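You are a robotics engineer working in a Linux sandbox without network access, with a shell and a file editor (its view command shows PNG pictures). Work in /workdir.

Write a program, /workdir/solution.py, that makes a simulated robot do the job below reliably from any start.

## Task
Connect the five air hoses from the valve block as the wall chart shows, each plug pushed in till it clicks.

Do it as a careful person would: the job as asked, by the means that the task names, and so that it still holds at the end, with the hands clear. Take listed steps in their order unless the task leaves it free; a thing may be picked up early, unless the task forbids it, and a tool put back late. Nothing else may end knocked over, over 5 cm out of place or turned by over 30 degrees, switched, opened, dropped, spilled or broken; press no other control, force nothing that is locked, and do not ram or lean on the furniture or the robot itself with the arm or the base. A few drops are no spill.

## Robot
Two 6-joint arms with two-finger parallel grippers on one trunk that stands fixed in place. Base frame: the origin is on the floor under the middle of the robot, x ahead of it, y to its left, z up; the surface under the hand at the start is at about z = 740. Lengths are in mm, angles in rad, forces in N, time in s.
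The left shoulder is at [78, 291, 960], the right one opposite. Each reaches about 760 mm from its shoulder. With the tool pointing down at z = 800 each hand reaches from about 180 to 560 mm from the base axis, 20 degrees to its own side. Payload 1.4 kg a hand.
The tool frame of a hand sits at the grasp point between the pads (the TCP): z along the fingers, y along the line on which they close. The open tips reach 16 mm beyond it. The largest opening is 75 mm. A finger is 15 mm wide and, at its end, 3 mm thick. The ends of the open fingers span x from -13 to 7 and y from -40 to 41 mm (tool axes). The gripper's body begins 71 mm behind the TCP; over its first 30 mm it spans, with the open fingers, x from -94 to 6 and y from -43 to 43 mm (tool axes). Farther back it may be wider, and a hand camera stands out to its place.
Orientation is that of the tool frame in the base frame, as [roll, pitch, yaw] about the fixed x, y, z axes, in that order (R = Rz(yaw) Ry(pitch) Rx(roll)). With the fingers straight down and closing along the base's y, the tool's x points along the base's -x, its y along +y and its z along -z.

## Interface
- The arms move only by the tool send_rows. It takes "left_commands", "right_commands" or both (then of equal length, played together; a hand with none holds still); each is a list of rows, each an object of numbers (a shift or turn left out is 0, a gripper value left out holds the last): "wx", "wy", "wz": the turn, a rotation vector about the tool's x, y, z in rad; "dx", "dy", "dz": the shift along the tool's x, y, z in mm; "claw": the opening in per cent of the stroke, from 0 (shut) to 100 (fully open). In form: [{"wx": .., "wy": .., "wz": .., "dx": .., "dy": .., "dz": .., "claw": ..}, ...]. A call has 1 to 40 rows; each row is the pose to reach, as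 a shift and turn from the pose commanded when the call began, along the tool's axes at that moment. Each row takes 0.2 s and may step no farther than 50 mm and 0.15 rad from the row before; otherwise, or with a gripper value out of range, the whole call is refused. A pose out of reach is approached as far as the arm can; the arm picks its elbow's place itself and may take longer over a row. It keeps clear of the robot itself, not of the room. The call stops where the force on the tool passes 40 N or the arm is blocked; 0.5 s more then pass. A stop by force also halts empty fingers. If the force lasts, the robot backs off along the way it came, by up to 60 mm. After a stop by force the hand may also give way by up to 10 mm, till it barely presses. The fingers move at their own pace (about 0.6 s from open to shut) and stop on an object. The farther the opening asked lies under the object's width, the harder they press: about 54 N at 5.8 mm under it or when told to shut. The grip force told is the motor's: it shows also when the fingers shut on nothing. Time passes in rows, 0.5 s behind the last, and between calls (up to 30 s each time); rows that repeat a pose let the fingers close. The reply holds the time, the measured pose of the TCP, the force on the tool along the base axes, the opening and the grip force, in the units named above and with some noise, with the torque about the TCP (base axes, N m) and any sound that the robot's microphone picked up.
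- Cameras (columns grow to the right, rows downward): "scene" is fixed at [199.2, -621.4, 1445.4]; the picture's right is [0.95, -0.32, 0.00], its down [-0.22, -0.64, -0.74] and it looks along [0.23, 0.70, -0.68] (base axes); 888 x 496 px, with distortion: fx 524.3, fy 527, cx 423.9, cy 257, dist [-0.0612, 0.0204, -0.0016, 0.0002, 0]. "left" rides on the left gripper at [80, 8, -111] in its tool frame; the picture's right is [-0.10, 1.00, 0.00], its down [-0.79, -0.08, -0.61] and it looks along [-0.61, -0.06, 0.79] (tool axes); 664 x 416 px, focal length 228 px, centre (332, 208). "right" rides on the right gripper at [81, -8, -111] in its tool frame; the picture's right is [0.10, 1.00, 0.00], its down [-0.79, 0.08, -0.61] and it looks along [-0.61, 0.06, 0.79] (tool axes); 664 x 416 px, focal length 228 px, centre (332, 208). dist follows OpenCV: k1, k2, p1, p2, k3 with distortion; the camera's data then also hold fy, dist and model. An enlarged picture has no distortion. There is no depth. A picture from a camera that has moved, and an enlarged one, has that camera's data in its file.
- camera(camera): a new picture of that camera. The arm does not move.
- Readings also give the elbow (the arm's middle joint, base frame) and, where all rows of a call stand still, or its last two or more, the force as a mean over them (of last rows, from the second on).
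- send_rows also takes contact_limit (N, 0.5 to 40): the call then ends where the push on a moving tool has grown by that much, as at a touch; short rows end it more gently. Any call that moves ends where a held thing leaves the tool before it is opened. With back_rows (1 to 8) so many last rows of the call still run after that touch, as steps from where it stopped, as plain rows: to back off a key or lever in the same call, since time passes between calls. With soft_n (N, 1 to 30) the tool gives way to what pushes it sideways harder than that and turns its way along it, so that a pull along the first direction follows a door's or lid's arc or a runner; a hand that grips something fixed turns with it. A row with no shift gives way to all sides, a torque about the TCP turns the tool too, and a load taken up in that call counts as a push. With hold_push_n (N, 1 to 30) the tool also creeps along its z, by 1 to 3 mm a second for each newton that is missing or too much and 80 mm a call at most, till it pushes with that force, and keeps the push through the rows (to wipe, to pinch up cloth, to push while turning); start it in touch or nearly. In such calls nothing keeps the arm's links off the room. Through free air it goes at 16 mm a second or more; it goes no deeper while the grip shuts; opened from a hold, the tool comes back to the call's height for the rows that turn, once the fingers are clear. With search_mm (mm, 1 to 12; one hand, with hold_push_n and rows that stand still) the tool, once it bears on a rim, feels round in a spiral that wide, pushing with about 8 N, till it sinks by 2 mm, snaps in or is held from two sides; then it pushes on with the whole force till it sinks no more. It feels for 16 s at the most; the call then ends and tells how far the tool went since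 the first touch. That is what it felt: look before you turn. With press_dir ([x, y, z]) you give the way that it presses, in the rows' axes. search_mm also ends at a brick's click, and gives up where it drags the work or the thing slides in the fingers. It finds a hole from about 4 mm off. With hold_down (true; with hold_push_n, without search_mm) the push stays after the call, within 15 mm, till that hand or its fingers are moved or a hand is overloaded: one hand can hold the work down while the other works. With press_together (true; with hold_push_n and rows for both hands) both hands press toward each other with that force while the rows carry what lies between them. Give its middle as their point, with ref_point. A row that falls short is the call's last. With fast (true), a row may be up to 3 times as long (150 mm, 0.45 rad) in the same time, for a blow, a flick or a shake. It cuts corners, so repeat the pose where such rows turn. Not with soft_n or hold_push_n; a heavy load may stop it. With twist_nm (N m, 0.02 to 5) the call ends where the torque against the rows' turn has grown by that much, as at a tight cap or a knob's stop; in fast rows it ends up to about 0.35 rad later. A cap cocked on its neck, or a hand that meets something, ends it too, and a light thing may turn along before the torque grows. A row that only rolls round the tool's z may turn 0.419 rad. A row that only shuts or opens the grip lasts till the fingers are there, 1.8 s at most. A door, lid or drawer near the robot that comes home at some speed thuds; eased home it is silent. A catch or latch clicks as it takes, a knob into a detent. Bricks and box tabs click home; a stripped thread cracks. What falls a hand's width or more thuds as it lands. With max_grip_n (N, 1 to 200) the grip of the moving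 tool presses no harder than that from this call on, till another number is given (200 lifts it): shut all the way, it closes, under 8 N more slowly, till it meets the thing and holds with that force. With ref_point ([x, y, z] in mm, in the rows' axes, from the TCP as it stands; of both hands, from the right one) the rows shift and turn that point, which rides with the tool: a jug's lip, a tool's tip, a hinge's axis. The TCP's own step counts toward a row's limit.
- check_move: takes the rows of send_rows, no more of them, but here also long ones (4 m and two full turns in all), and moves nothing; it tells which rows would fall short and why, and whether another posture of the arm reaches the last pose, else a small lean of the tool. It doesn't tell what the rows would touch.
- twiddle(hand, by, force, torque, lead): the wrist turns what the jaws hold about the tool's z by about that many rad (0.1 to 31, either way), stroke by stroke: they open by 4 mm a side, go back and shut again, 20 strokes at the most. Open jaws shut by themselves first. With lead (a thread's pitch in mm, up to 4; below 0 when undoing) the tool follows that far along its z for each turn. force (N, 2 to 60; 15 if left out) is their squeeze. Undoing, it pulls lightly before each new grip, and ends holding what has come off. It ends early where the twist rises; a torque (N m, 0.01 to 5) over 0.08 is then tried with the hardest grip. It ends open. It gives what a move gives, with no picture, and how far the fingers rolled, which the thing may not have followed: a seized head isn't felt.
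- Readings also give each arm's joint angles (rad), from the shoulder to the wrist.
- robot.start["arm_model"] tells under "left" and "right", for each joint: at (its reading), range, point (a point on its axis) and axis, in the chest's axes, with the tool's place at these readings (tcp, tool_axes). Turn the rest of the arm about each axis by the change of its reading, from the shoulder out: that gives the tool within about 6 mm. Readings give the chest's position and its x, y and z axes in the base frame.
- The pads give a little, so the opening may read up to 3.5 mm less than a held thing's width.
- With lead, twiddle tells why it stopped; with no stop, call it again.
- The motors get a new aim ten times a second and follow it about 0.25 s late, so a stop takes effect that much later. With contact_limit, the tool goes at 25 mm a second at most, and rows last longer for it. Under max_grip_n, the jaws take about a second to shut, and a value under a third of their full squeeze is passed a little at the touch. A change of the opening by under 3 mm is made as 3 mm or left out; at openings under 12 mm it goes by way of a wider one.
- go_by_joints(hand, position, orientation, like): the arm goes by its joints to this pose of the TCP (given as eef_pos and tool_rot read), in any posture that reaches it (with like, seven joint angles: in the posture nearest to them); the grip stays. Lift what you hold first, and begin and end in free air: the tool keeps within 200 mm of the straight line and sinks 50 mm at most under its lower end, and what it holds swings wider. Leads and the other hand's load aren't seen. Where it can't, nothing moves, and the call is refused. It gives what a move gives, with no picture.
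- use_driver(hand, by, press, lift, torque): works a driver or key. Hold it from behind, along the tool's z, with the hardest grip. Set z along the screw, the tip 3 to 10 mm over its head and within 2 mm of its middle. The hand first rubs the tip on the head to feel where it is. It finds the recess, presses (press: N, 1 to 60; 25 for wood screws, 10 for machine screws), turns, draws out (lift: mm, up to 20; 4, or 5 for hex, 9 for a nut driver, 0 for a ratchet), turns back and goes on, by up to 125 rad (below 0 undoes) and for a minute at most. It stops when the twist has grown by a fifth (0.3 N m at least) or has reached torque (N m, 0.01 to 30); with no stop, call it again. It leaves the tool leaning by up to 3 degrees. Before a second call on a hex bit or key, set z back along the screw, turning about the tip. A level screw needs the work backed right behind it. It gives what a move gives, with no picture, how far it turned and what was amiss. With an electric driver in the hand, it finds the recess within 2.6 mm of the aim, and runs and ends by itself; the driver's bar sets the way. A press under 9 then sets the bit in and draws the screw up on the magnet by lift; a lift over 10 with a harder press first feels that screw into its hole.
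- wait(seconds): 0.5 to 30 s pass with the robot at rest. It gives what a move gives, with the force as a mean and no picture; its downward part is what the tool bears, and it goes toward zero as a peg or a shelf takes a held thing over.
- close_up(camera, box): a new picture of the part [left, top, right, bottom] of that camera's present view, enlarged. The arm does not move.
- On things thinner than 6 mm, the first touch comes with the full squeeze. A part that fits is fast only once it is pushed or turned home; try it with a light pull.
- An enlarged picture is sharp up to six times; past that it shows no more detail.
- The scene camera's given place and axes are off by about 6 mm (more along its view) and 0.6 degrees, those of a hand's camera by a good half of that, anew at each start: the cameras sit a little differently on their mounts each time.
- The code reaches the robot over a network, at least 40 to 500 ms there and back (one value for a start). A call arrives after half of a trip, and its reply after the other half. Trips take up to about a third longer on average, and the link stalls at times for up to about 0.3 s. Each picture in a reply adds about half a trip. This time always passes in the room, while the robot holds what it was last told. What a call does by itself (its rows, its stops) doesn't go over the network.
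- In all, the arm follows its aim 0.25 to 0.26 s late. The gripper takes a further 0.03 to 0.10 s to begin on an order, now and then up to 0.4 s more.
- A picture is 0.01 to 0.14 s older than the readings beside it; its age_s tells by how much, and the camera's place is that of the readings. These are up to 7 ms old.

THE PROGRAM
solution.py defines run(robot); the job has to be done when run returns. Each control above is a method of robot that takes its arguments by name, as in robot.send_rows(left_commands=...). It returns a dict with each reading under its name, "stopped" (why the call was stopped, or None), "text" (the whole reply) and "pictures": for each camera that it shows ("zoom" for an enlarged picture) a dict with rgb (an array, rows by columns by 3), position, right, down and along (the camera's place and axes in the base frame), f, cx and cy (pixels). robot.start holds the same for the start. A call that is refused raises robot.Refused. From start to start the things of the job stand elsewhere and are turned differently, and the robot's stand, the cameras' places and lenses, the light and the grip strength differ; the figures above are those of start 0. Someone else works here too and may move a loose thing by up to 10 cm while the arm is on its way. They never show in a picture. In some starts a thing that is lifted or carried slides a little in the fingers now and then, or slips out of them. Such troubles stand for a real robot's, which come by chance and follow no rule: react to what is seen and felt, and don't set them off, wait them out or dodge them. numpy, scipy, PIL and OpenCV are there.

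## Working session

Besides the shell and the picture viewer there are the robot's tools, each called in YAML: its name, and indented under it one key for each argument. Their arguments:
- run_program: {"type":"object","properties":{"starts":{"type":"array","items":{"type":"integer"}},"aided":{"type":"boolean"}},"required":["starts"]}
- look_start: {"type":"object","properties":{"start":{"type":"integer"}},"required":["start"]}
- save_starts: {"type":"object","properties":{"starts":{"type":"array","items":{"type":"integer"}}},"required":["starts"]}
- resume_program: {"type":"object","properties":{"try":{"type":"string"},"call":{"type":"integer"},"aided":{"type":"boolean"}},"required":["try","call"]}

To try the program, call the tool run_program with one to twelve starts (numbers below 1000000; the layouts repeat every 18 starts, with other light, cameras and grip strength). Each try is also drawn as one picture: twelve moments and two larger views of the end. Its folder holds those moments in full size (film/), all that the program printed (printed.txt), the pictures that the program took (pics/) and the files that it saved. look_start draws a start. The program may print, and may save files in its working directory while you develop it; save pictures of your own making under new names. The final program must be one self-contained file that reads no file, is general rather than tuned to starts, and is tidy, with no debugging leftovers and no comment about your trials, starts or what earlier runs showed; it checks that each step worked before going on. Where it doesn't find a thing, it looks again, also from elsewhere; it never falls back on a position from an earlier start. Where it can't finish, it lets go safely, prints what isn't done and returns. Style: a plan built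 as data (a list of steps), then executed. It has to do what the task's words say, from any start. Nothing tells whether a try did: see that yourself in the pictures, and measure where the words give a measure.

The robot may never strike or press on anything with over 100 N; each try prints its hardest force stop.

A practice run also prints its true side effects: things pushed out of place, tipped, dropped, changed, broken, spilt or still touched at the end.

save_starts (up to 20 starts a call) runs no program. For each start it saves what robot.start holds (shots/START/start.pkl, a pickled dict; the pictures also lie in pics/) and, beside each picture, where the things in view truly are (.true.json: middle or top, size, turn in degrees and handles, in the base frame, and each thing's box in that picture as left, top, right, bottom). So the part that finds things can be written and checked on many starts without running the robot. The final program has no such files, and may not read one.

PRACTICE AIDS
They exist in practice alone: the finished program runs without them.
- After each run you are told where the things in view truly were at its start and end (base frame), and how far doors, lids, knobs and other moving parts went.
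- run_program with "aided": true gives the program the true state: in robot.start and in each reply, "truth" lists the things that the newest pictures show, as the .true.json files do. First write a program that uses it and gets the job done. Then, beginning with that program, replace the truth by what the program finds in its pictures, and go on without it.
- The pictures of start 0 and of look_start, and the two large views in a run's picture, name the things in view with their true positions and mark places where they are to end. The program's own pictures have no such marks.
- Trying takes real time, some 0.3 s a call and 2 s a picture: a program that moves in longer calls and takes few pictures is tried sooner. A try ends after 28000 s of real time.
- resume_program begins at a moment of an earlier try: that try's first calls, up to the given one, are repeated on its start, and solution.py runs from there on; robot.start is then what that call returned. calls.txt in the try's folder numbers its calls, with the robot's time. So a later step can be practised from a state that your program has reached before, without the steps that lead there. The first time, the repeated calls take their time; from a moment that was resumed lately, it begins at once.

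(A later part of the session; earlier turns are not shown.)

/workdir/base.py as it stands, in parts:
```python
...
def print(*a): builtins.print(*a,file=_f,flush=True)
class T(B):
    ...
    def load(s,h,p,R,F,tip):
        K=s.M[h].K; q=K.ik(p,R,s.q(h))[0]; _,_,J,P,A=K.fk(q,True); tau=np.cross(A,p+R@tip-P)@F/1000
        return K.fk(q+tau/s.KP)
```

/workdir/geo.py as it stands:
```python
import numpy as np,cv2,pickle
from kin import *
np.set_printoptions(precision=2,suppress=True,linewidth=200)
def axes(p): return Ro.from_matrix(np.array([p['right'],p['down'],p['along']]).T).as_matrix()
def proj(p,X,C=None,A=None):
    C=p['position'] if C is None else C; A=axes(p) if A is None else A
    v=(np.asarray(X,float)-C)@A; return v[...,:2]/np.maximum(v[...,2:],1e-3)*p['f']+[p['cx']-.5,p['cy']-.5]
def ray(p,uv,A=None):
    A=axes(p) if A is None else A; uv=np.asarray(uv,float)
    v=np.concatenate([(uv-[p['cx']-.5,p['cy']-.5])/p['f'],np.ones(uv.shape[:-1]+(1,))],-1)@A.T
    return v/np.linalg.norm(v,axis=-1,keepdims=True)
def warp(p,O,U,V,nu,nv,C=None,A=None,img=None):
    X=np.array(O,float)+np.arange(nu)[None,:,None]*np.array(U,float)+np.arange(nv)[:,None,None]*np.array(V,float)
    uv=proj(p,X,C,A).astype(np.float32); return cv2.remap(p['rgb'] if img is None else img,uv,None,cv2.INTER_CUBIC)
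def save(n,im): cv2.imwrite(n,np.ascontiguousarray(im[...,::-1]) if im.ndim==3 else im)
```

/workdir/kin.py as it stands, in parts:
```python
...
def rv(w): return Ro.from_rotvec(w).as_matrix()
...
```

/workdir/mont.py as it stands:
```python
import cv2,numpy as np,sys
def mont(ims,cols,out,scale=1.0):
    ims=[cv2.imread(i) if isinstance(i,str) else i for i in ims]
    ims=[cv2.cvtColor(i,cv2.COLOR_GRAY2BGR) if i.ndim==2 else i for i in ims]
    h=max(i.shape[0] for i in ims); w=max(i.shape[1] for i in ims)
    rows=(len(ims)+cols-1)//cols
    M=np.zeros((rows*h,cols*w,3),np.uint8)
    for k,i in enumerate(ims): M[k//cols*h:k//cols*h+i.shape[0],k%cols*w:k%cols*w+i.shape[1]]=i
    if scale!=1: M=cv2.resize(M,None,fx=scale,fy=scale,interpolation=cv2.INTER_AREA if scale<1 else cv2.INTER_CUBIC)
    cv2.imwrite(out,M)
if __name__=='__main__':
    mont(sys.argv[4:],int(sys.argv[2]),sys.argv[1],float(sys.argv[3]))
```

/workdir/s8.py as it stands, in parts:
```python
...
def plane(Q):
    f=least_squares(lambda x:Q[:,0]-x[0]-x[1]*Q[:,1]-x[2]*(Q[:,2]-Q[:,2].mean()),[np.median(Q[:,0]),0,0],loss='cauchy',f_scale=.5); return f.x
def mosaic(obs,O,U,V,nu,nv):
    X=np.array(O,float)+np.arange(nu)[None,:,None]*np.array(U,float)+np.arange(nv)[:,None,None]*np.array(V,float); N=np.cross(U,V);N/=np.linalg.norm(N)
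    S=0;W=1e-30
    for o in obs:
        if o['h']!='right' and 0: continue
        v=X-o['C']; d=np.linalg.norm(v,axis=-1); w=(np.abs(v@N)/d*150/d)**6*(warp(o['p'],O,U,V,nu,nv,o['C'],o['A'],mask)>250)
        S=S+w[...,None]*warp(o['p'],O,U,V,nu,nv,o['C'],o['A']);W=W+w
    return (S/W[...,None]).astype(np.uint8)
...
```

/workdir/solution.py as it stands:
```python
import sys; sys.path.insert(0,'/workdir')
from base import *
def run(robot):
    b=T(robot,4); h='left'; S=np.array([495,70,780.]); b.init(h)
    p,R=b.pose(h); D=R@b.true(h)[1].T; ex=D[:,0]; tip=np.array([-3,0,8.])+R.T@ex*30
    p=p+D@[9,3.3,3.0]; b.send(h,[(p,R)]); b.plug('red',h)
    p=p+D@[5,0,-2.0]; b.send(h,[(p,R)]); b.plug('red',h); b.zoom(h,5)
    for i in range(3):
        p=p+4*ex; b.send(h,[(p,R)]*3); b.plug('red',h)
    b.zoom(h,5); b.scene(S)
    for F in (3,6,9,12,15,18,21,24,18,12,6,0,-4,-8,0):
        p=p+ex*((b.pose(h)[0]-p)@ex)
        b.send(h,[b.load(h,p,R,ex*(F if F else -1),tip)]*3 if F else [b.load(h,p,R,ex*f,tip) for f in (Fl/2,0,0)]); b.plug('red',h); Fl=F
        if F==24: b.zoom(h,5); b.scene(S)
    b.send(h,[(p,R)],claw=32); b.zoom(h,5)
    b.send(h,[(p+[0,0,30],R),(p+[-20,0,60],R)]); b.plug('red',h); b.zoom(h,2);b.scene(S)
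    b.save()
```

View /workdir/v/a.png

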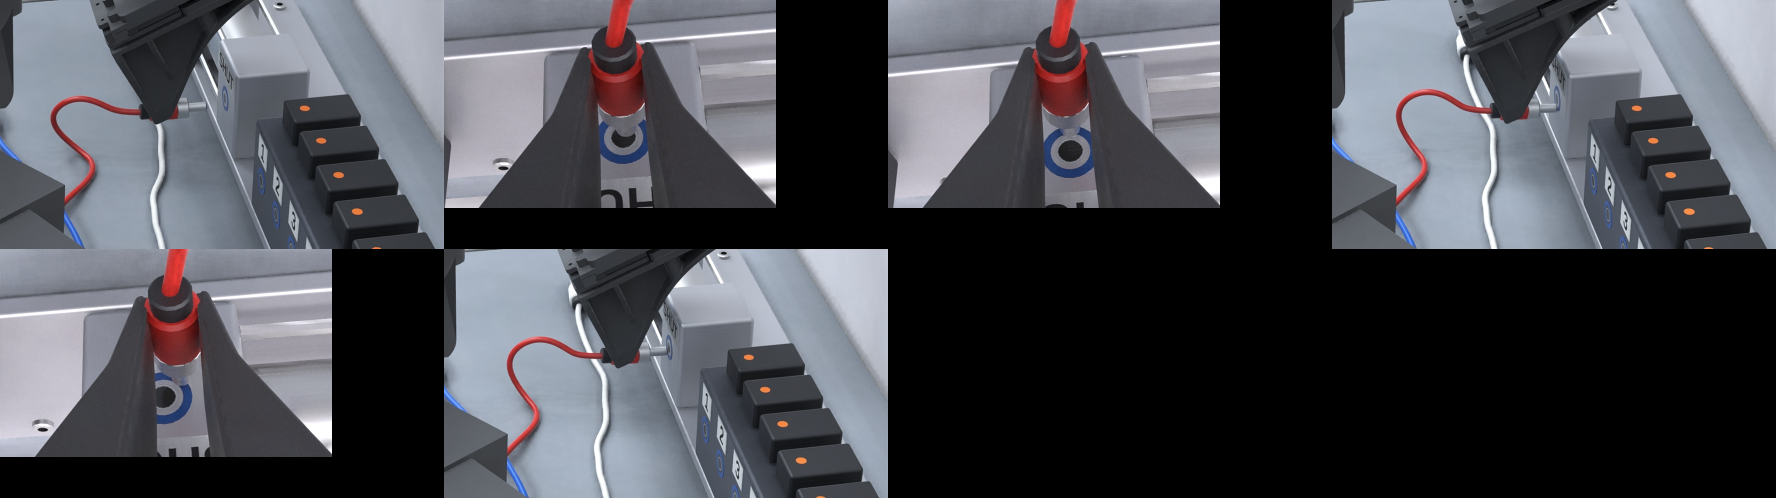

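```bash
cd /workdir; sed -i 's/p+D@\[9,3.3,3.0\]/p+D@[9,2.7,5.0]/; s/for F in (3,6,9,12,15,18,21,24,18,12,6,0,-4,-8,0)/for F in (2,4,6,8,10,12,14,16,12,8,4,0,-4,-7,0)/; s/F==24/F==16/' solution.py
```

```text
(no output)
```

resume_program:
  try: "005_start4"
  call: 29
  aided: true

```text
start 4: the program ran to its end; ended at 50 s after 30 calls; force stops 0; side effects: none; picture: runs/009_start4/film.png
truly, at the start (base frame, mm): yellow air hose middle [330.0, -21.0, 743.0]; yellow hose plug middle [300.0, 203.0, 747.0], turned -173.0 degrees; yellow hose plug middle [356.0, -245.0, 747.0], turned 7.0 degrees; blue air hose middle [404.0, -75.0, 745.0]; blue hose plug middle [343.0, 142.0, 747.0], turned -166.0 degrees; blue hose plug middle [458.0, -294.0, 747.0], turned 15.0 degrees; green air hose middle [243.0, -144.0, 743.0]; green hose plug middle [242.0, 81.0, 747.0], turned 180.0 degrees; green hose plug middle [240.0, -369.0, 747.0], turned 0.0 degrees; red air hose middle [348.0, -11.0, 744.0]; red hose plug middle [400.0, 208.0, 747.0], turned 169.0 degrees; red hose plug middle [293.0, -230.0, 747.0], turned -11.0 degrees; white air hose middle [437.0, -8.0, 743.0]; white hose plug middle [460.0, 216.0, 747.0], turned 173.0 degrees; white hose plug middle [404.0, -232.0, 747.0], turned -7.0 degrees
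truly, at the end (base frame, mm): yellow air hose middle [330.0, -21.0, 743.0]; yellow hose plug middle [356.0, -245.0, 747.0], turned 8.0 degrees; blue air hose middle [397.0, -77.0, 747.0]; blue hose plug middle [341.0, 141.0, 747.0], turned -173.0 degrees; blue hose plug middle [455.0, -294.0, 747.0], turned 13.0 degrees; green air hose middle [243.0, -144.0, 743.0]; green hose plug middle [240.0, -369.0, 747.0], turned 0.0 degrees; red air hose middle [358.0, -10.0, 748.0]; red hose plug middle [441.0, 81.0, 750.0], turned 28.0 degrees; red hose plug middle [294.0, -220.0, 747.0], turned -11.0 degrees; white air hose middle [437.0, -8.0, 743.0]; white hose plug middle [460.0, 216.0, 747.0], turned 173.0 degrees; white hose plug middle [404.0, -232.0, 747.0], turned -7.0 degrees; scrap tray middle [405.0, -600.0, 751.0], turned -90.0 degrees; lens barrel middle [375.0, -790.0, 827.0], turned -90.0 degrees; scribing head middle [375.0, -790.0, 766.0], turned -90.0 degrees
```

```bash
cd /workdir; R=$(ls -d runs/*|tail -1); grep -v "^right\|^chest" $R/log.txt | tr -s ' ' | sed 's/F \[.*\] w/w/'; python3 mont.py v/a.png 4 0.5 $(ls $R/pics/*.png | tail -8)
```

```text
1 l 1 [455.0, 63.5, 798.8] [-3.138, 0.468, 3.135] w 12.2 1.2 25.7 
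 tau [ 0.04 -0.18 0.05 0.04 0. -0.07] None
 truth [([469.0, 70.0, 784.0], 90.0, 90)]
2 l 1 [459.7, 63.9, 795.8] [-3.14, 0.468, 3.135] w 12.2 1.2 26.5 
 tau [ 0.03 -0.28 -0.18 0.07 -0.02 -0.07] None
 truth [([474.0, 70.0, 781.0], 89.0, 90)]
3 cam left
4 l 3 [460.3, 64.1, 796.5] [3.138, 0.454, 3.13] w 12.2 1.2 27.7 
 tau [-0.15 -0.14 0.12 -0.13 0.02 -0.08] [-5.82, 2.92, 1.55]
 truth [([474.0, 70.0, 782.0], 85.0, 89)]
5 l 3 [460.6, 64.5, 796.7] [3.135, 0.445, 3.124] w 12.2 1.1 28.9 
 tau [-0.34 0.31 -0.45 -0.2 0.05 -0.07] [-5.57, 2.47, 1.53]
 truth [([474.0, 70.0, 782.0], 82.0, 88)]
6 l 3 [461.1, 65.0, 797.2] [3.131, 0.431, 3.119] w 12.2 1.4 30.1 
 tau [-0.45 0.5 -0.36 -0.38 0.09 -0.07] [-6.4, 2.6, 2.55]
 truth [([474.0, 70.0, 782.0], 77.0, 88)]
7 cam left
8 cam scene
9 l 3 [461.0, 64.8, 797.1] [3.14, 0.454, 3.129] w 12.2 1.3 31.4 
 tau [-0.17 -0.8 0.32 -0.58 0.23 -0.02] [0.12, -1.06, 0.93]
 truth [([474.0, 70.0, 782.0], 84.0, 89)]
10 l 3 [461.8, 64.8, 796.9] [3.141, 0.461, 3.133] w 12.2 1.0 32.6 
 tau [-0.65 -1.03 -0.69 -0.9 0.36 -0.04] [-1.7, -1.15, 1.74]
 truth [([474.0, 70.0, 782.0], 86.0, 89)]
11 l 3 [464.6, 65.3, 797.9] [3.14, 0.471, 3.138] w 12.2 1.7 33.8 
 tau [-1.05 -1.19 -1.44 -1.24 0.46 -0.06] [-9.54, 3.09, 0.73]
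 truth [([476.0, 70.0, 782.0], 88.0, 90)]
12 l 3 [468.3, 65.5, 797.9] [3.138, 0.478, -3.141] w 12.2 1.5 34.9 
 tau [-1.58 -1.48 -2.28 -1.6 0.55 -0.1 ] [-12.3, 3.59, 0.62]
 truth [([480.0, 70.0, 782.0], 90.0, 90)]
13 l 3 [469.9, 66.2, 798.2] [3.136, 0.475, 3.136] w 12.2 1.3 36.1 
 tau [-2.1 -1.33 -3.62 -2.01 0.74 -0.06] [-16.29, 4.01, -0.37]
 truth [([480.0, 70.0, 782.0], 88.0, 90)]
14 l 3 [470.9, 66.8, 798.8] [3.133, 0.468, 3.135] w 12.2 2.0 37.3 
 tau [-2.48 -1.73 -3.73 -2.56 0.92 -0.06] [-17.06, 3.5, 0.05]
 truth [([480.0, 70.0, 782.0], 85.0, 89)]
15 l 3 [472.1, 67.2, 798.8] [3.131, 0.471, 3.133] w 12.2 1.2 38.4 
 tau [-2.95 -1.94 -4.64 -2.94 1.06 -0.03] [-16.85, 2.04, 2.38]
 truth [([481.0, 70.0, 782.0], 85.0, 89)]
16 l 3 [473.1, 67.4, 799.1] [3.129, 0.47, 3.135] w 12.2 1.6 39.6 
 tau [-3.45 -2.27 -5.12 -3.4 1.2 -0.06] [-22.31, 4.2, 1.35]
 truth [([482.0, 70.0, 782.0], 84.0, 89)]
17 cam left
18 cam scene
19 l 3 [472.2, 66.7, 798.9] [3.124, 0.457, 3.131] w 12.2 1.4 41.0 
 tau [-2.71 -2.07 -2.84 -2.77 0.89 -0.08] [-17.13, 3.36, 2.69]
 truth [([482.0, 70.0, 783.0], 82.0, 89)]
20 l 3 [471.0, 66.3, 798.4] [3.126, 0.454, 3.128] w 12.2 1.2 42.1 
 tau [-1.77 -1.55 -1.5 -1.94 0.6 -0.05] [-7.06, -1.07, 2.86]
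 truth [([482.0, 70.0, 783.0], 82.0, 89)]
21 l 3 [469.9, 65.2, 797.9] [3.128, 0.45, 3.124] w 12.2 1.8 43.3 
 tau [-0.87 -1.27 0.31 -1.15 0.32 -0.02] [-2.37, -1.94, 3.22]
 truth [([482.0, 70.0, 782.0], 82.0, 89)]
22 l 3 [467.5, 64.2, 797.5] [3.131, 0.445, 3.126] w 12.2 1.4 44.5 
 tau [-0.08 -0.71 1.67 -0.36 0.02 -0.06] None
 truth [([481.0, 70.0, 783.0], 82.0, 89)]
23 l 3 [462.8, 61.6, 796.8] [-3.136, 0.443, 3.126] w 12.2 1.6 45.6 
 tau [ 0.67 0.36 1.88 0.61 -0.18 -0.07] [5.59, -2.6, 1.97]
 truth [([479.0, 70.0, 782.0], 84.0, 89)]
24 l 3 [420.6, 73.5, 778.0] [3.095, 0.29, 3.079] w 12.2 1.6 46.8 
 tau [ 0.63 -1.01 1.5 0.08 -0.03 0. ] [1.26, -0.5, 0.78]
 truth [([434.0, 82.0, 762.0], 40.0, 80)]
25 l 3 [420.3, 66.0, 792.4] [3.14, 0.452, 3.131] w 12.2 2.1 48.0 
 tau [ 0.52 -1.12 0.7 -0.07 0.08 -0.02] None
 truth [([434.0, 73.0, 777.0], 86.0, 89)]
26 l 1 [420.1, 65.6, 792.4] [3.138, 0.453, 3.128] w 23.9 3.0 48.9 
 tau [ 0.37 -1.14 0.72 -0.07 0.06 -0.01] [-1.31, 1.0, -0.48]
27 cam left
28 l 2 [403.8, 63.0, 853.4] [-3.136, 0.461, 3.136] w 23.9 2.3 50.1 
 tau [ 0.47 -1.51 1.29 0.02 0.07 -0.04] None
 truth [([441.0, 81.0, 750.0], 28.0, 82)]
29 cam left
30 cam scene
```

View /workdir/v/a.png

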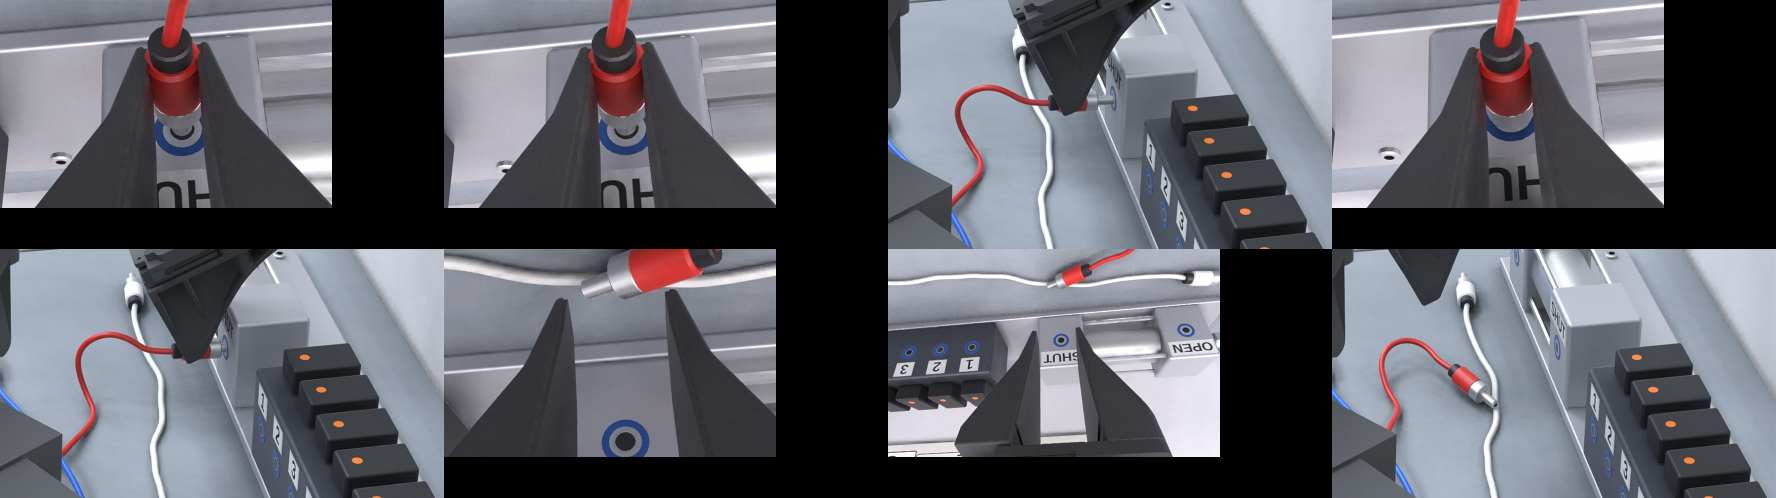

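```bash
cd /workdir; cp solution.py exp4.py; cat > s12.py <<'E'
from geo import *
def tri(obs):
    A=0;b=0
    for s,u in obs:
        p=pickle.load(open(f'shots/{s}/start.pkl','rb'))['pictures']['scene']
        K=np.array([[p['f'],0,p['cx']],[0,p['fy'],p['cy']],[0,0,1]]); n=cv2.undistortPoints(np.array([[u]],float),K,p['dist'])[0,0]
        d=axes(p)@np.r_[n,1]; d/=np.linalg.norm(d); P=np.eye(3)-np.outer(d,d); A=A+P;b=b+P@p['position']
    return np.linalg.solve(A,b)
print(tri([(1,(381,425)),(2,(427,461)),(16,(466,389)),(13,(261,442)),(4,(277,423))]),tri([(16,(467,446)),(13,(263,474)),(4,(279,452))]))
E
python3 s12.py
cat > s13.py <<'E'
exec(open('s8.py').read().split('for s in (4,9,6)')[0])
from scipy.ndimage import center_of_mass
for s,y0 in ((4,-100),(9,100),(6,50)):
    obs,P=pickle.load(open(f'v/ba{s}.pkl','rb'))
    Q=P[(P[:,2]>900)&(np.abs(P[:,1]-y0)<200)]; g=plane(Q); G=rv([0,-g[2],g[1]]); o0=np.array([g[0]-150,y0,780])
    P=(P-o0)@G.T+o0
    for o in obs: o['C']=G@(o['C']-o0)+o0; o['A']=G@o['A']
    g=plane(P[(P[:,2]>900)&(np.abs(P[:,1]-y0)<200)]); f=plane(P[(P[:,2]>775)&(P[:,2]<815)&(np.abs(P[:,1]-y0)<320)&(P[:,0]>450)]); print(s,f,g,g[0]-f[0])
    R=[]
    for y in (300,170,72,36,0,-36,-72,-150,-228,-306):
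        m=mosaic(obs,[f[0]+f[1]*(y0+y),y0+y+12,792],[0,-.2,0],[0,0,-.2],121,121).astype(float); b=(m[...,2]-m[...,0]); b=b>(np.percentile(b,20)+np.percentile(b,90))/2
        c=center_of_mass(b); r=np.hypot(*(np.argwhere(b)-c).T)*.2; R.append([y+12-c[1]*.2,792-c[0]*.2,*np.percentile(r,[1,99])])
    R=np.array(R); dy=R[4,0]; z0=R[4,1]; print((R-[dy,z0,0,0]).T)
    m=mosaic(obs,[g[0],y0+dy+220,z0+280],[0,-.25,0],[0,0,-.25],1761,841)[...,1].astype(float)
    from scipy.signal import find_peaks
    a=np.median(m[:,115:370],1); print('z',280-.25*find_peaks(-a,prominence=40)[0]); a=np.median(m[:,1170:1630],1); print('z',280-.25*find_peaks(-a,prominence=40)[0])
    a=np.median(m[np.r_[[k*150+j for k in range(5) for j in (70,72,74,166,168)]]],0); print('y',220-.25*find_peaks(-a,prominence=40)[0])
E
python3 s13.py
```

```text
[ 170.63 -417.48  849.81] [ 164.53 -420.56  798.89]
4 [495.55   0.    -0.01] [646.09   0.    -0.  ] 150.54094736297827
[[ 299.33  169.61   71.98   36.09    0.    -35.91  -71.89 -149.89 -227.91 -305.46]
 [  -0.36   -0.27   -0.12   -0.03    0.      0.04    0.06    0.25    0.31    0.4 ]
 [   5.15    5.24    5.31    5.43    5.4     5.37    5.34    5.28    5.27    4.98]
 [   8.82    8.81    8.79    8.7     8.75    8.75    8.82    8.88    8.84    9.18]]
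z [273.5  273.   263.5  233.75 226.   196.25 188.25 158.5  150.75 120.75 113.25  83.5 ]
z [264.5  243.75 234.75 227.   219.25 197.   189.   183.25 174.5  159.25 151.5  121.5  113.75  84.  ]
y [ 211.25  192.    126.5   -67.75 -192.75 -210.25]
9 [545.17  -0.    -0.01] [695.62  -0.    -0.  ] 150.45281308320182
[[ 299.35  169.74   72.03   36.1     0.    -35.93  -71.78 -149.43 -227.36 -305.23]
 [  -0.48   -0.14   -0.07    0.01    0.      0.      0.09    0.21    0.29    0.4 ]
 [   5.29    5.03    5.11    5.15    5.16    5.15    5.03    5.06    5.27    5.21]
 [   8.8     8.9     8.98    8.95    8.94    8.98    9.02    8.95    8.79    8.83]]
z [274.   264.   234.   226.25 196.5  188.5  158.75 151.   121.   113.5   83.75]
z [264.5  243.5  234.25 226.75 218.75 196.75 189.   182.25 159.   151.5  121.5  113.75  84.  ]
y [ 192.5   126.75  -67.5  -191.75 -209.75]
6 [496.43  -0.     0.  ] [647.11  -0.    -0.  ] 150.67574598574447
[[ 299.95  170.18   71.96   35.96    0.    -35.89  -71.78 -149.72 -227.5  -305.46]
 [   0.43    0.08    0.12    0.09    0.     -0.06   -0.07   -0.1    -0.04   -0.14]
 [   5.03    5.22    4.97    4.99    4.96    5.03    5.16    5.14    5.18    5.4 ]
 [   8.9     8.82    9.08    9.07    9.11    9.04    8.94    8.98    8.83    8.79]]
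z [274.25 264.5  234.5  226.75 196.75 189.   159.   151.5  121.25 113.5   83.75]
z [263.75 243.   233.75 226.   218.25 196.5  188.5  181.75 158.75 151.   121.   113.5   83.5 ]
y [ 192.75  126.75  -67.75 -192.   -210.25]
```

```bash
cd /workdir && ls -la && cat kin.py && cat geo.py && cat model.py
```

```text
total 120
drwxr-xr-x  8 agent agent 4096 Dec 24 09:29 .
drwxr-xr-x 22 root  root  4096 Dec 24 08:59 ..
drwxr-xr-x  2 agent agent 4096 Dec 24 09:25 __pycache__
-rw-r--r--  1 agent agent 3359 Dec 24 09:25 base.py
-rw-r--r--  1 agent agent 2371 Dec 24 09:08 exp1.py
-rw-r--r--  1 agent agent  999 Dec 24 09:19 exp3.py
-rw-r--r--  1 agent agent  875 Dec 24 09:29 exp4.py
-rw-r--r--  1 agent agent 1006 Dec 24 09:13 geo.py
-rw-r--r--  1 agent agent 1623 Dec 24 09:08 kin.py
-rw-r--r--  1 agent agent 1509 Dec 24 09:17 model.py
-rw-r--r--  1 agent agent  679 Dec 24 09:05 mont.py
drwxr-xr-x  2 agent agent 4096 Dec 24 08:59 pics
drwxr-xr-x 12 agent agent 4096 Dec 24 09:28 runs
-rw-r--r--  1 agent agent 1039 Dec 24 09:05 s1.py
-rw-r--r--  1 agent agent 1386 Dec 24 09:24 s10.py
-rw-r--r--  1 agent agent 1159 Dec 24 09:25 s11.py
-rw-r--r--  1 agent agent  548 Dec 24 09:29 s12.py
-rw-r--r--  1 agent agent 1393 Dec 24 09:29 s13.py
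-rw-r--r--  1 agent agent  863 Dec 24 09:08 s2.py
-rw-r--r--  1 agent agent  490 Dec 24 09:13 s3.py
-rw-r--r--  1 agent agent 2975 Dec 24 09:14 s4.py
-rw-r--r--  1 agent agent 3047 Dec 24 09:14 s5.py
-rw-r--r--  1 agent agent  897 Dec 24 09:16 s6.py
-rw-r--r--  1 agent agent 2181 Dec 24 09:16 s7.py
-rw-r--r--  1 agent agent 1378 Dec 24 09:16 s8.py
-rw-r--r--  1 agent agent  663 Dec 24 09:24 s9.py
drwxr-xr-x 20 agent agent 4096 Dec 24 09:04 shots
-rw-r--r--  1 agent agent  875 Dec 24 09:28 solution.py
drwxr-xr-x  3 agent agent 4096 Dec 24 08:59 start0
drwxr-xr-x  2 agent agent 4096 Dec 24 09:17 v
import numpy as np
from scipy.spatial.transform import Rotation as Ro
DOWN=np.diag([-1.,1,-1])
def rv(w): return Ro.from_rotvec(w).as_matrix()
def rot(yaw,tilt,roll=0): return Ro.from_euler('ZXY',[yaw,roll,-tilt],degrees=True).as_matrix()@DOWN
class Kin:
    def __init__(s,start,h):
        m=start['arm_model'][h]; k=[0,1,3,4,5,6]
        s.at=np.array(m['at'])[k]; s.rng=np.array(m['range'])[k]
        c=np.array([0,0,960.])
        s.pt=np.array(m['point'])[k]+c; s.ax=np.array(m['axis'])[k]; s.ax/=np.linalg.norm(s.ax,axis=1)[:,None]
        s.tcp=np.array(m['tcp'])+c; s.R=Ro.from_matrix(np.array(m['tool_axes']).T).as_matrix()
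    def fk(s,q,jac=False):
        R=np.eye(3); t=np.zeros(3); P=[];A=[]
        for i in range(6):
            P.append(R@s.pt[i]+t);A.append(R@s.ax[i])
            r=rv(s.ax[i]*(q[i]-s.at[i])); t=t+R@(s.pt[i]-r@s.pt[i]); R=R@r
        p=R@s.tcp+t
        if jac:
            P=np.array(P);A=np.array(A)
            return p,R@s.R,np.vstack([np.cross(A,p-P).T,A.T]),P,A
        return p,R@s.R
    def ik(s,p,R,q=None):
        if q is None:
            W=p+R@[-44.5,0,-166]; az=np.arctan2(W[1]-s.pt[0][1],W[0]-s.pt[0][0])
            q=np.array([az*s.ax[0][2],.4,1.8,.8,1.57,0])
        for i in range(60):
            a,B,J,_,_=s.fk(q,True); e=np.r_[p-a,200*Ro.from_matrix(R@B.T).as_rotvec()]; J=J*np.array([1,1,1,200,200,200])[:,None]
            if np.linalg.norm(e)<.05: break
            d=np.linalg.solve(J.T@J+25*np.eye(6),J.T@e); q=q+d/max(1,np.abs(d).max()/.4)
        m=np.minimum(q-s.rng[:,0],s.rng[:,1]-q)
        return q,(m.min() if np.linalg.norm(e)<1 else -9),m.argmin()
import numpy as np,cv2,pickle
from kin import *
np.set_printoptions(precision=2,suppress=True,linewidth=200)
def axes(p): return Ro.from_matrix(np.array([p['right'],p['down'],p['along']]).T).as_matrix()
def proj(p,X,C=None,A=None):
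    C=p['position'] if C is None else C; A=axes(p) if A is None else A
    v=(np.asarray(X,float)-C)@A; return v[...,:2]/np.maximum(v[...,2:],1e-3)*p['f']+[p['cx']-.5,p['cy']-.5]
def ray(p,uv,A=None):
    A=axes(p) if A is None else A; uv=np.asarray(uv,float)
    v=np.concatenate([(uv-[p['cx']-.5,p['cy']-.5])/p['f'],np.ones(uv.shape[:-1]+(1,))],-1)@A.T
    return v/np.linalg.norm(v,axis=-1,keepdims=True)
def warp(p,O,U,V,nu,nv,C=None,A=None,img=None):
    X=np.array(O,float)+np.arange(nu)[None,:,None]*np.array(U,float)+np.arange(nv)[:,None,None]*np.array(V,float)
    uv=proj(p,X,C,A).astype(np.float32); return cv2.remap(p['rgb'] if img is None else img,uv,None,cv2.INTER_CUBIC)
def save(n,im): cv2.imwrite(n,np.ascontiguousarray(im[...,::-1]) if im.ndim==3 else im)
from geo import *
from scipy.optimize import least_squares
Q0=np.array([.5,.5,1.7,.7,1.6,.4])
SD=np.r_[[.04]*6,[.012]*6,10,10,10,.02,.03,.01,3,3,3,.006,.006,.006]
class Model:
    def __init__(s,st,h,x=None):
        s.K=Kin(st,h); s.x=np.zeros(24) if x is None else x; p=st['pictures'][h]; R=Ro.from_euler('xyz',st[h+'_tool_rot']).as_matrix()
        s.c=R.T@(p['position']-st[h+'_eef_pos']); s.a=R.T@axes(p)
    def true(s,p,R,q,x=None):
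        x=s.x if x is None else x
        a,A=s.K.fk(q); b,B=s.K.fk(q+x[:6]+x[6:12]*(q-Q0)); G=rv(x[15:18]); D=G@B@A.T
        return s.K.pt[0]+x[12:15]+G@(b-s.K.pt[0])+D@(p-a),D@R
    def cam(s,p,R,q,x=None):
        x=s.x if x is None else x; p,R=s.true(p,R,q,x); return p+R@(s.c+x[18:21]),R@s.a@rv(x[21:])
    def read_for(s,p,R):
        a,A=np.array(p,float),R;q=None
        for i in range(4):
            q=s.K.ik(a,A,q)[0]; b,B=s.true(a,A,q); a=a+p-b; A=R@B.T@A
        return a,A
def fit(s,h):
    obs,P=pickle.load(open(f'/workdir/v/ba{s}.pkl','rb')); st=pickle.load(open(f'/workdir/shots/{s}/start.pkl','rb')); M=Model(st,h)
    def res(x):
        r=[]
        for o in obs:
            if o['h']==h: C,A=M.cam(o['pos'],o['R'],o['q'],x*SD); r.append(np.r_[C-o['C'],200*Ro.from_matrix(A@o['A'].T).as_rotvec()]*2)
        return np.r_[np.concatenate(r),x]
    M.x=least_squares(res,np.zeros(24)).x*SD; print(s,h,M.x[18:21]); return M.x
if __name__=='__main__': pickle.dump({(s,h):fit(s,h) for s in (4,6,9) for h in('left','right')},open('v/models.pkl','wb'))
```

```bash
cd /workdir && cat base.py && cat exp3.py && cat exp4.py && cat solution.py && ls runs v
```

```text
import numpy as np, pickle, time, os
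from kin import *
class B:
    def __init__(s,robot): s.r=robot; s.last=robot.start; s.log=[('start',robot.start)]
    def pose(s,h): return np.array(s.last[h+'_eef_pos'],float),Ro.from_euler('xyz',s.last[h+'_tool_rot']).as_matrix()
    def move(s,h,p,R,claw=None,step=30,**kw):
        p0,R0=s.pose(h); d=R0.T@(np.array(p)-p0); w=Ro.from_matrix(R0.T@R).as_rotvec()
        n=int(max(1,np.ceil(np.linalg.norm(d)/step),np.ceil(np.linalg.norm(w)/0.12)))
        rows=[dict(zip(['dx','dy','dz','wx','wy','wz'],map(float,np.r_[d,w]*k/n))) for k in range(1,n+1)]
        if claw is not None:
            for r in rows: r['claw']=claw
        s.rows(h,rows,**kw)
        p1,R1=s.pose(h)
        print('   err',np.round(p1-p,1),np.round(np.degrees(Ro.from_matrix(R1@R.T).as_rotvec()),1))
    def rows(s,h,rows,**kw):
        t=time.time()
        s.last=r=s.r.send_rows(**{h+'_commands':rows},**kw)
        s.log.append(('rows',r))
        print(len(s.log)-1,h[0],len(rows),kw or '',r[h+'_eef_pos'],r[h+'_tool_rot'],'F',r[h+'_wrist_force'],r[h+'_wrist_torque'],'w',r[h+'_width'],round(time.time()-t,1),r['t'],{k:v for k,v in r.items() if not k.startswith(('left_','right_','chest','left joints','right joints')) and k not in('t','text','stopped','truth','pictures')} or '')
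    def cam(s,c,box=None):
        r=s.r.camera(camera=c) if box is None else s.r.close_up(camera=c,box=box)
        s.log.append((c,r)); print(len(s.log)-1,'cam',c); return list(r['pictures'].values())[0]
    def save(s): pickle.dump(s.log,open('log.pkl','wb'))
from model import *
import builtins
_f=open('log.txt','w')
def print(*a): builtins.print(*a,file=_f,flush=True)
class T(B):
    def __init__(s,robot,n):
        super().__init__(robot); X=pickle.load(open('/workdir/v/models.pkl','rb')); st=pickle.load(open(f'/workdir/shots/{n}/start.pkl','rb')); s.st=st
        s.M={h:Model(st,h,X[n,h]) for h in('left','right')}
    def q(s,h): return np.array(s.last[h+'_joint angles'])[[0,1,3,4,5,6]]
    def true(s,h): return s.M[h].true(*s.pose(h),s.q(h))
    def go(s,h,p,R,n=1,**kw):
        for i in range(n): s.move(h,*s.M[h].read_for(p,R),**kw)
        print('   true',s.true(h)[0])
    def scene(s,X,w=148):
        u=proj(s.st['pictures']['scene'],X); u=np.clip(u,[w/2,w*.28],[888-w/2,496-w*.28]); s.cam('scene',[int(u[0]-w/2),int(u[1]-w*.28),int(u[0]+w/2),int(u[1]+w*.28)])
    def zoom(s,h,z=3,u=(332,200)): return s.cam(h,[int(u[0]-332/z),int(u[1]-208/z),int(u[0]+332/z),int(u[1]+208/z)])
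    def plug(s,col,h): 
        p=s.true(h)[0]; print('     truth',[(t['centre'],t['yaw'],t['tilt']) for t in s.log[-1][1]['truth'] if t['name']==col+' hose plug' and np.linalg.norm(t['centre']-p)<120])
    KP=np.array([80,80,80,10,10,10.])
    def init(s,h): s.cmd=s.pose(h)
    def send(s,h,poses,claw=None):
        pc,Rc=s.cmd; rows=[dict(zip(['dx','dy','dz','wx','wy','wz'],map(float,np.r_[Rc.T@(p-pc),Ro.from_matrix(Rc.T@R).as_rotvec()]))) for p,R in poses]
        if claw is not None:
            for r in rows: r['claw']=claw
        s.rows(h,rows); s.cmd=poses[-1]; K=s.M[h].K; q=K.ik(*s.pose(h),s.q(h))[0]; print('     tau',(K.ik(*s.cmd,q)[0]-q)*s.KP, s.last.get(h+'_mean force'))
    def load(s,h,p,R,F,tip):
        K=s.M[h].K; q=K.ik(p,R,s.q(h))[0]; _,_,J,P,A=K.fk(q,True); tau=np.cross(A,p+R@tip-P)@F/1000
        return K.fk(q+tau/s.KP)
import sys; sys.path.insert(0,'/workdir')
from base import *
def run(robot):
    b=T(robot,4); h='left'
    b.move('right',[200,-560,1000],rot(-40,0))
    X=np.array([380,0,900.])
    b.go(h,X,rot(-8,0,-29),claw=0); b.scene(X+[30,0,20]); b.zoom(h,6)
    b.go(h,X,rot(0,0),claw=100); b.zoom(h,4)
    yaw=79;tilt=25; d=np.array([np.cos(np.radians(yaw)),np.sin(np.radians(yaw)),0]); c=np.array([400,208,747.]); R=rot(yaw,tilt)
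    b.go(h,c+[60,0,40],rot(-10,-10),claw=40); b.cam(h); C,A=b.M[h].cam(*b.pose(h),b.q(h)); b.zoom(h,5,proj(b.st['pictures'][h],c,C,A))
    g=np.array([-3,0,8.]); P=c-8*d-R@g
    b.go(h,P+[0,0,35],R,2); b.cam(h); b.zoom(h,3)
    b.go(h,P+[0,0,-8],R,contact_limit=6); b.zoom(h,4); b.scene(c)
    b.rows(h,[dict(claw=0)]); b.zoom(h,5)
    b.go(h,P+[0,0,80],R); b.zoom(h,5); b.scene(c+[0,0,80])
    S=np.array([495,70,780.]); R=rot(0,tilt); P=S-[30.5,0,0]-R@g
    b.go(h,P+[-40,0,60],R); b.cam('scene')
    b.go(h,P+[-12,0,0],R,3); b.cam(h); b.zoom(h,5); b.scene(S)
    b.save()
import sys; sys.path.insert(0,'/workdir')
from base import *
def run(robot):
    b=T(robot,4); h='left'; S=np.array([495,70,780.]); b.init(h)
    p,R=b.pose(h); D=R@b.true(h)[1].T; ex=D[:,0]; tip=np.array([-3,0,8.])+R.T@ex*30
    p=p+D@[9,2.7,5.0]; b.send(h,[(p,R)]); b.plug('red',h)
    p=p+D@[5,0,-2.0]; b.send(h,[(p,R)]); b.plug('red',h); b.zoom(h,5)
    for i in range(3):
        p=p+4*ex; b.send(h,[(p,R)]*3); b.plug('red',h)
    b.zoom(h,5); b.scene(S)
    for F in (2,4,6,8,10,12,14,16,12,8,4,0,-4,-7,0):
        p=p+ex*((b.pose(h)[0]-p)@ex)
        b.send(h,[b.load(h,p,R,ex*(F if F else -1),tip)]*3 if F else [b.load(h,p,R,ex*f,tip) for f in (Fl/2,0,0)]); b.plug('red',h); Fl=F
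        if F==16: b.zoom(h,5); b.scene(S)
    b.send(h,[(p,R)],claw=32); b.zoom(h,5)
    b.send(h,[(p+[0,0,30],R),(p+[-20,0,60],R)]); b.plug('red',h); b.zoom(h,2);b.scene(S)
    b.save()
import sys; sys.path.insert(0,'/workdir')
from base import *
def run(robot):
    b=T(robot,4); h='left'; S=np.array([495,70,780.]); b.init(h)
    p,R=b.pose(h); D=R@b.true(h)[1].T; ex=D[:,0]; tip=np.array([-3,0,8.])+R.T@ex*30
    p=p+D@[9,2.7,5.0]; b.send(h,[(p,R)]); b.plug('red',h)
    p=p+D@[5,0,-2.0]; b.send(h,[(p,R)]); b.plug('red',h); b.zoom(h,5)
    for i in range(3):
        p=p+4*ex; b.send(h,[(p,R)]*3); b.plug('red',h)
    b.zoom(h,5); b.scene(S)
    for F in (2,4,6,8,10,12,14,16,12,8,4,0,-4,-7,0):
        p=p+ex*((b.pose(h)[0]-p)@ex)
        b.send(h,[b.load(h,p,R,ex*(F if F else -1),tip)]*3 if F else [b.load(h,p,R,ex*f,tip) for f in (Fl/2,0,0)]); b.plug('red',h); Fl=F
        if F==16: b.zoom(h,5); b.scene(S)
    b.send(h,[(p,R)],claw=32); b.zoom(h,5)
    b.send(h,[(p+[0,0,30],R),(p+[-20,0,60],R)]); b.plug('red',h); b.zoom(h,2);b.scene(S)
    b.save()
runs:
002_start1
003_start1
004_start4
004_start6
004_start9
005_start4
006_start4
007_start4
008_start4
009_start4

v:
a.png
b.png
ba4.pkl
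ba6.pkl
ba9.pkl
c.png
models.pkl
x4.pkl
x6.pkl
x9.pkl
```

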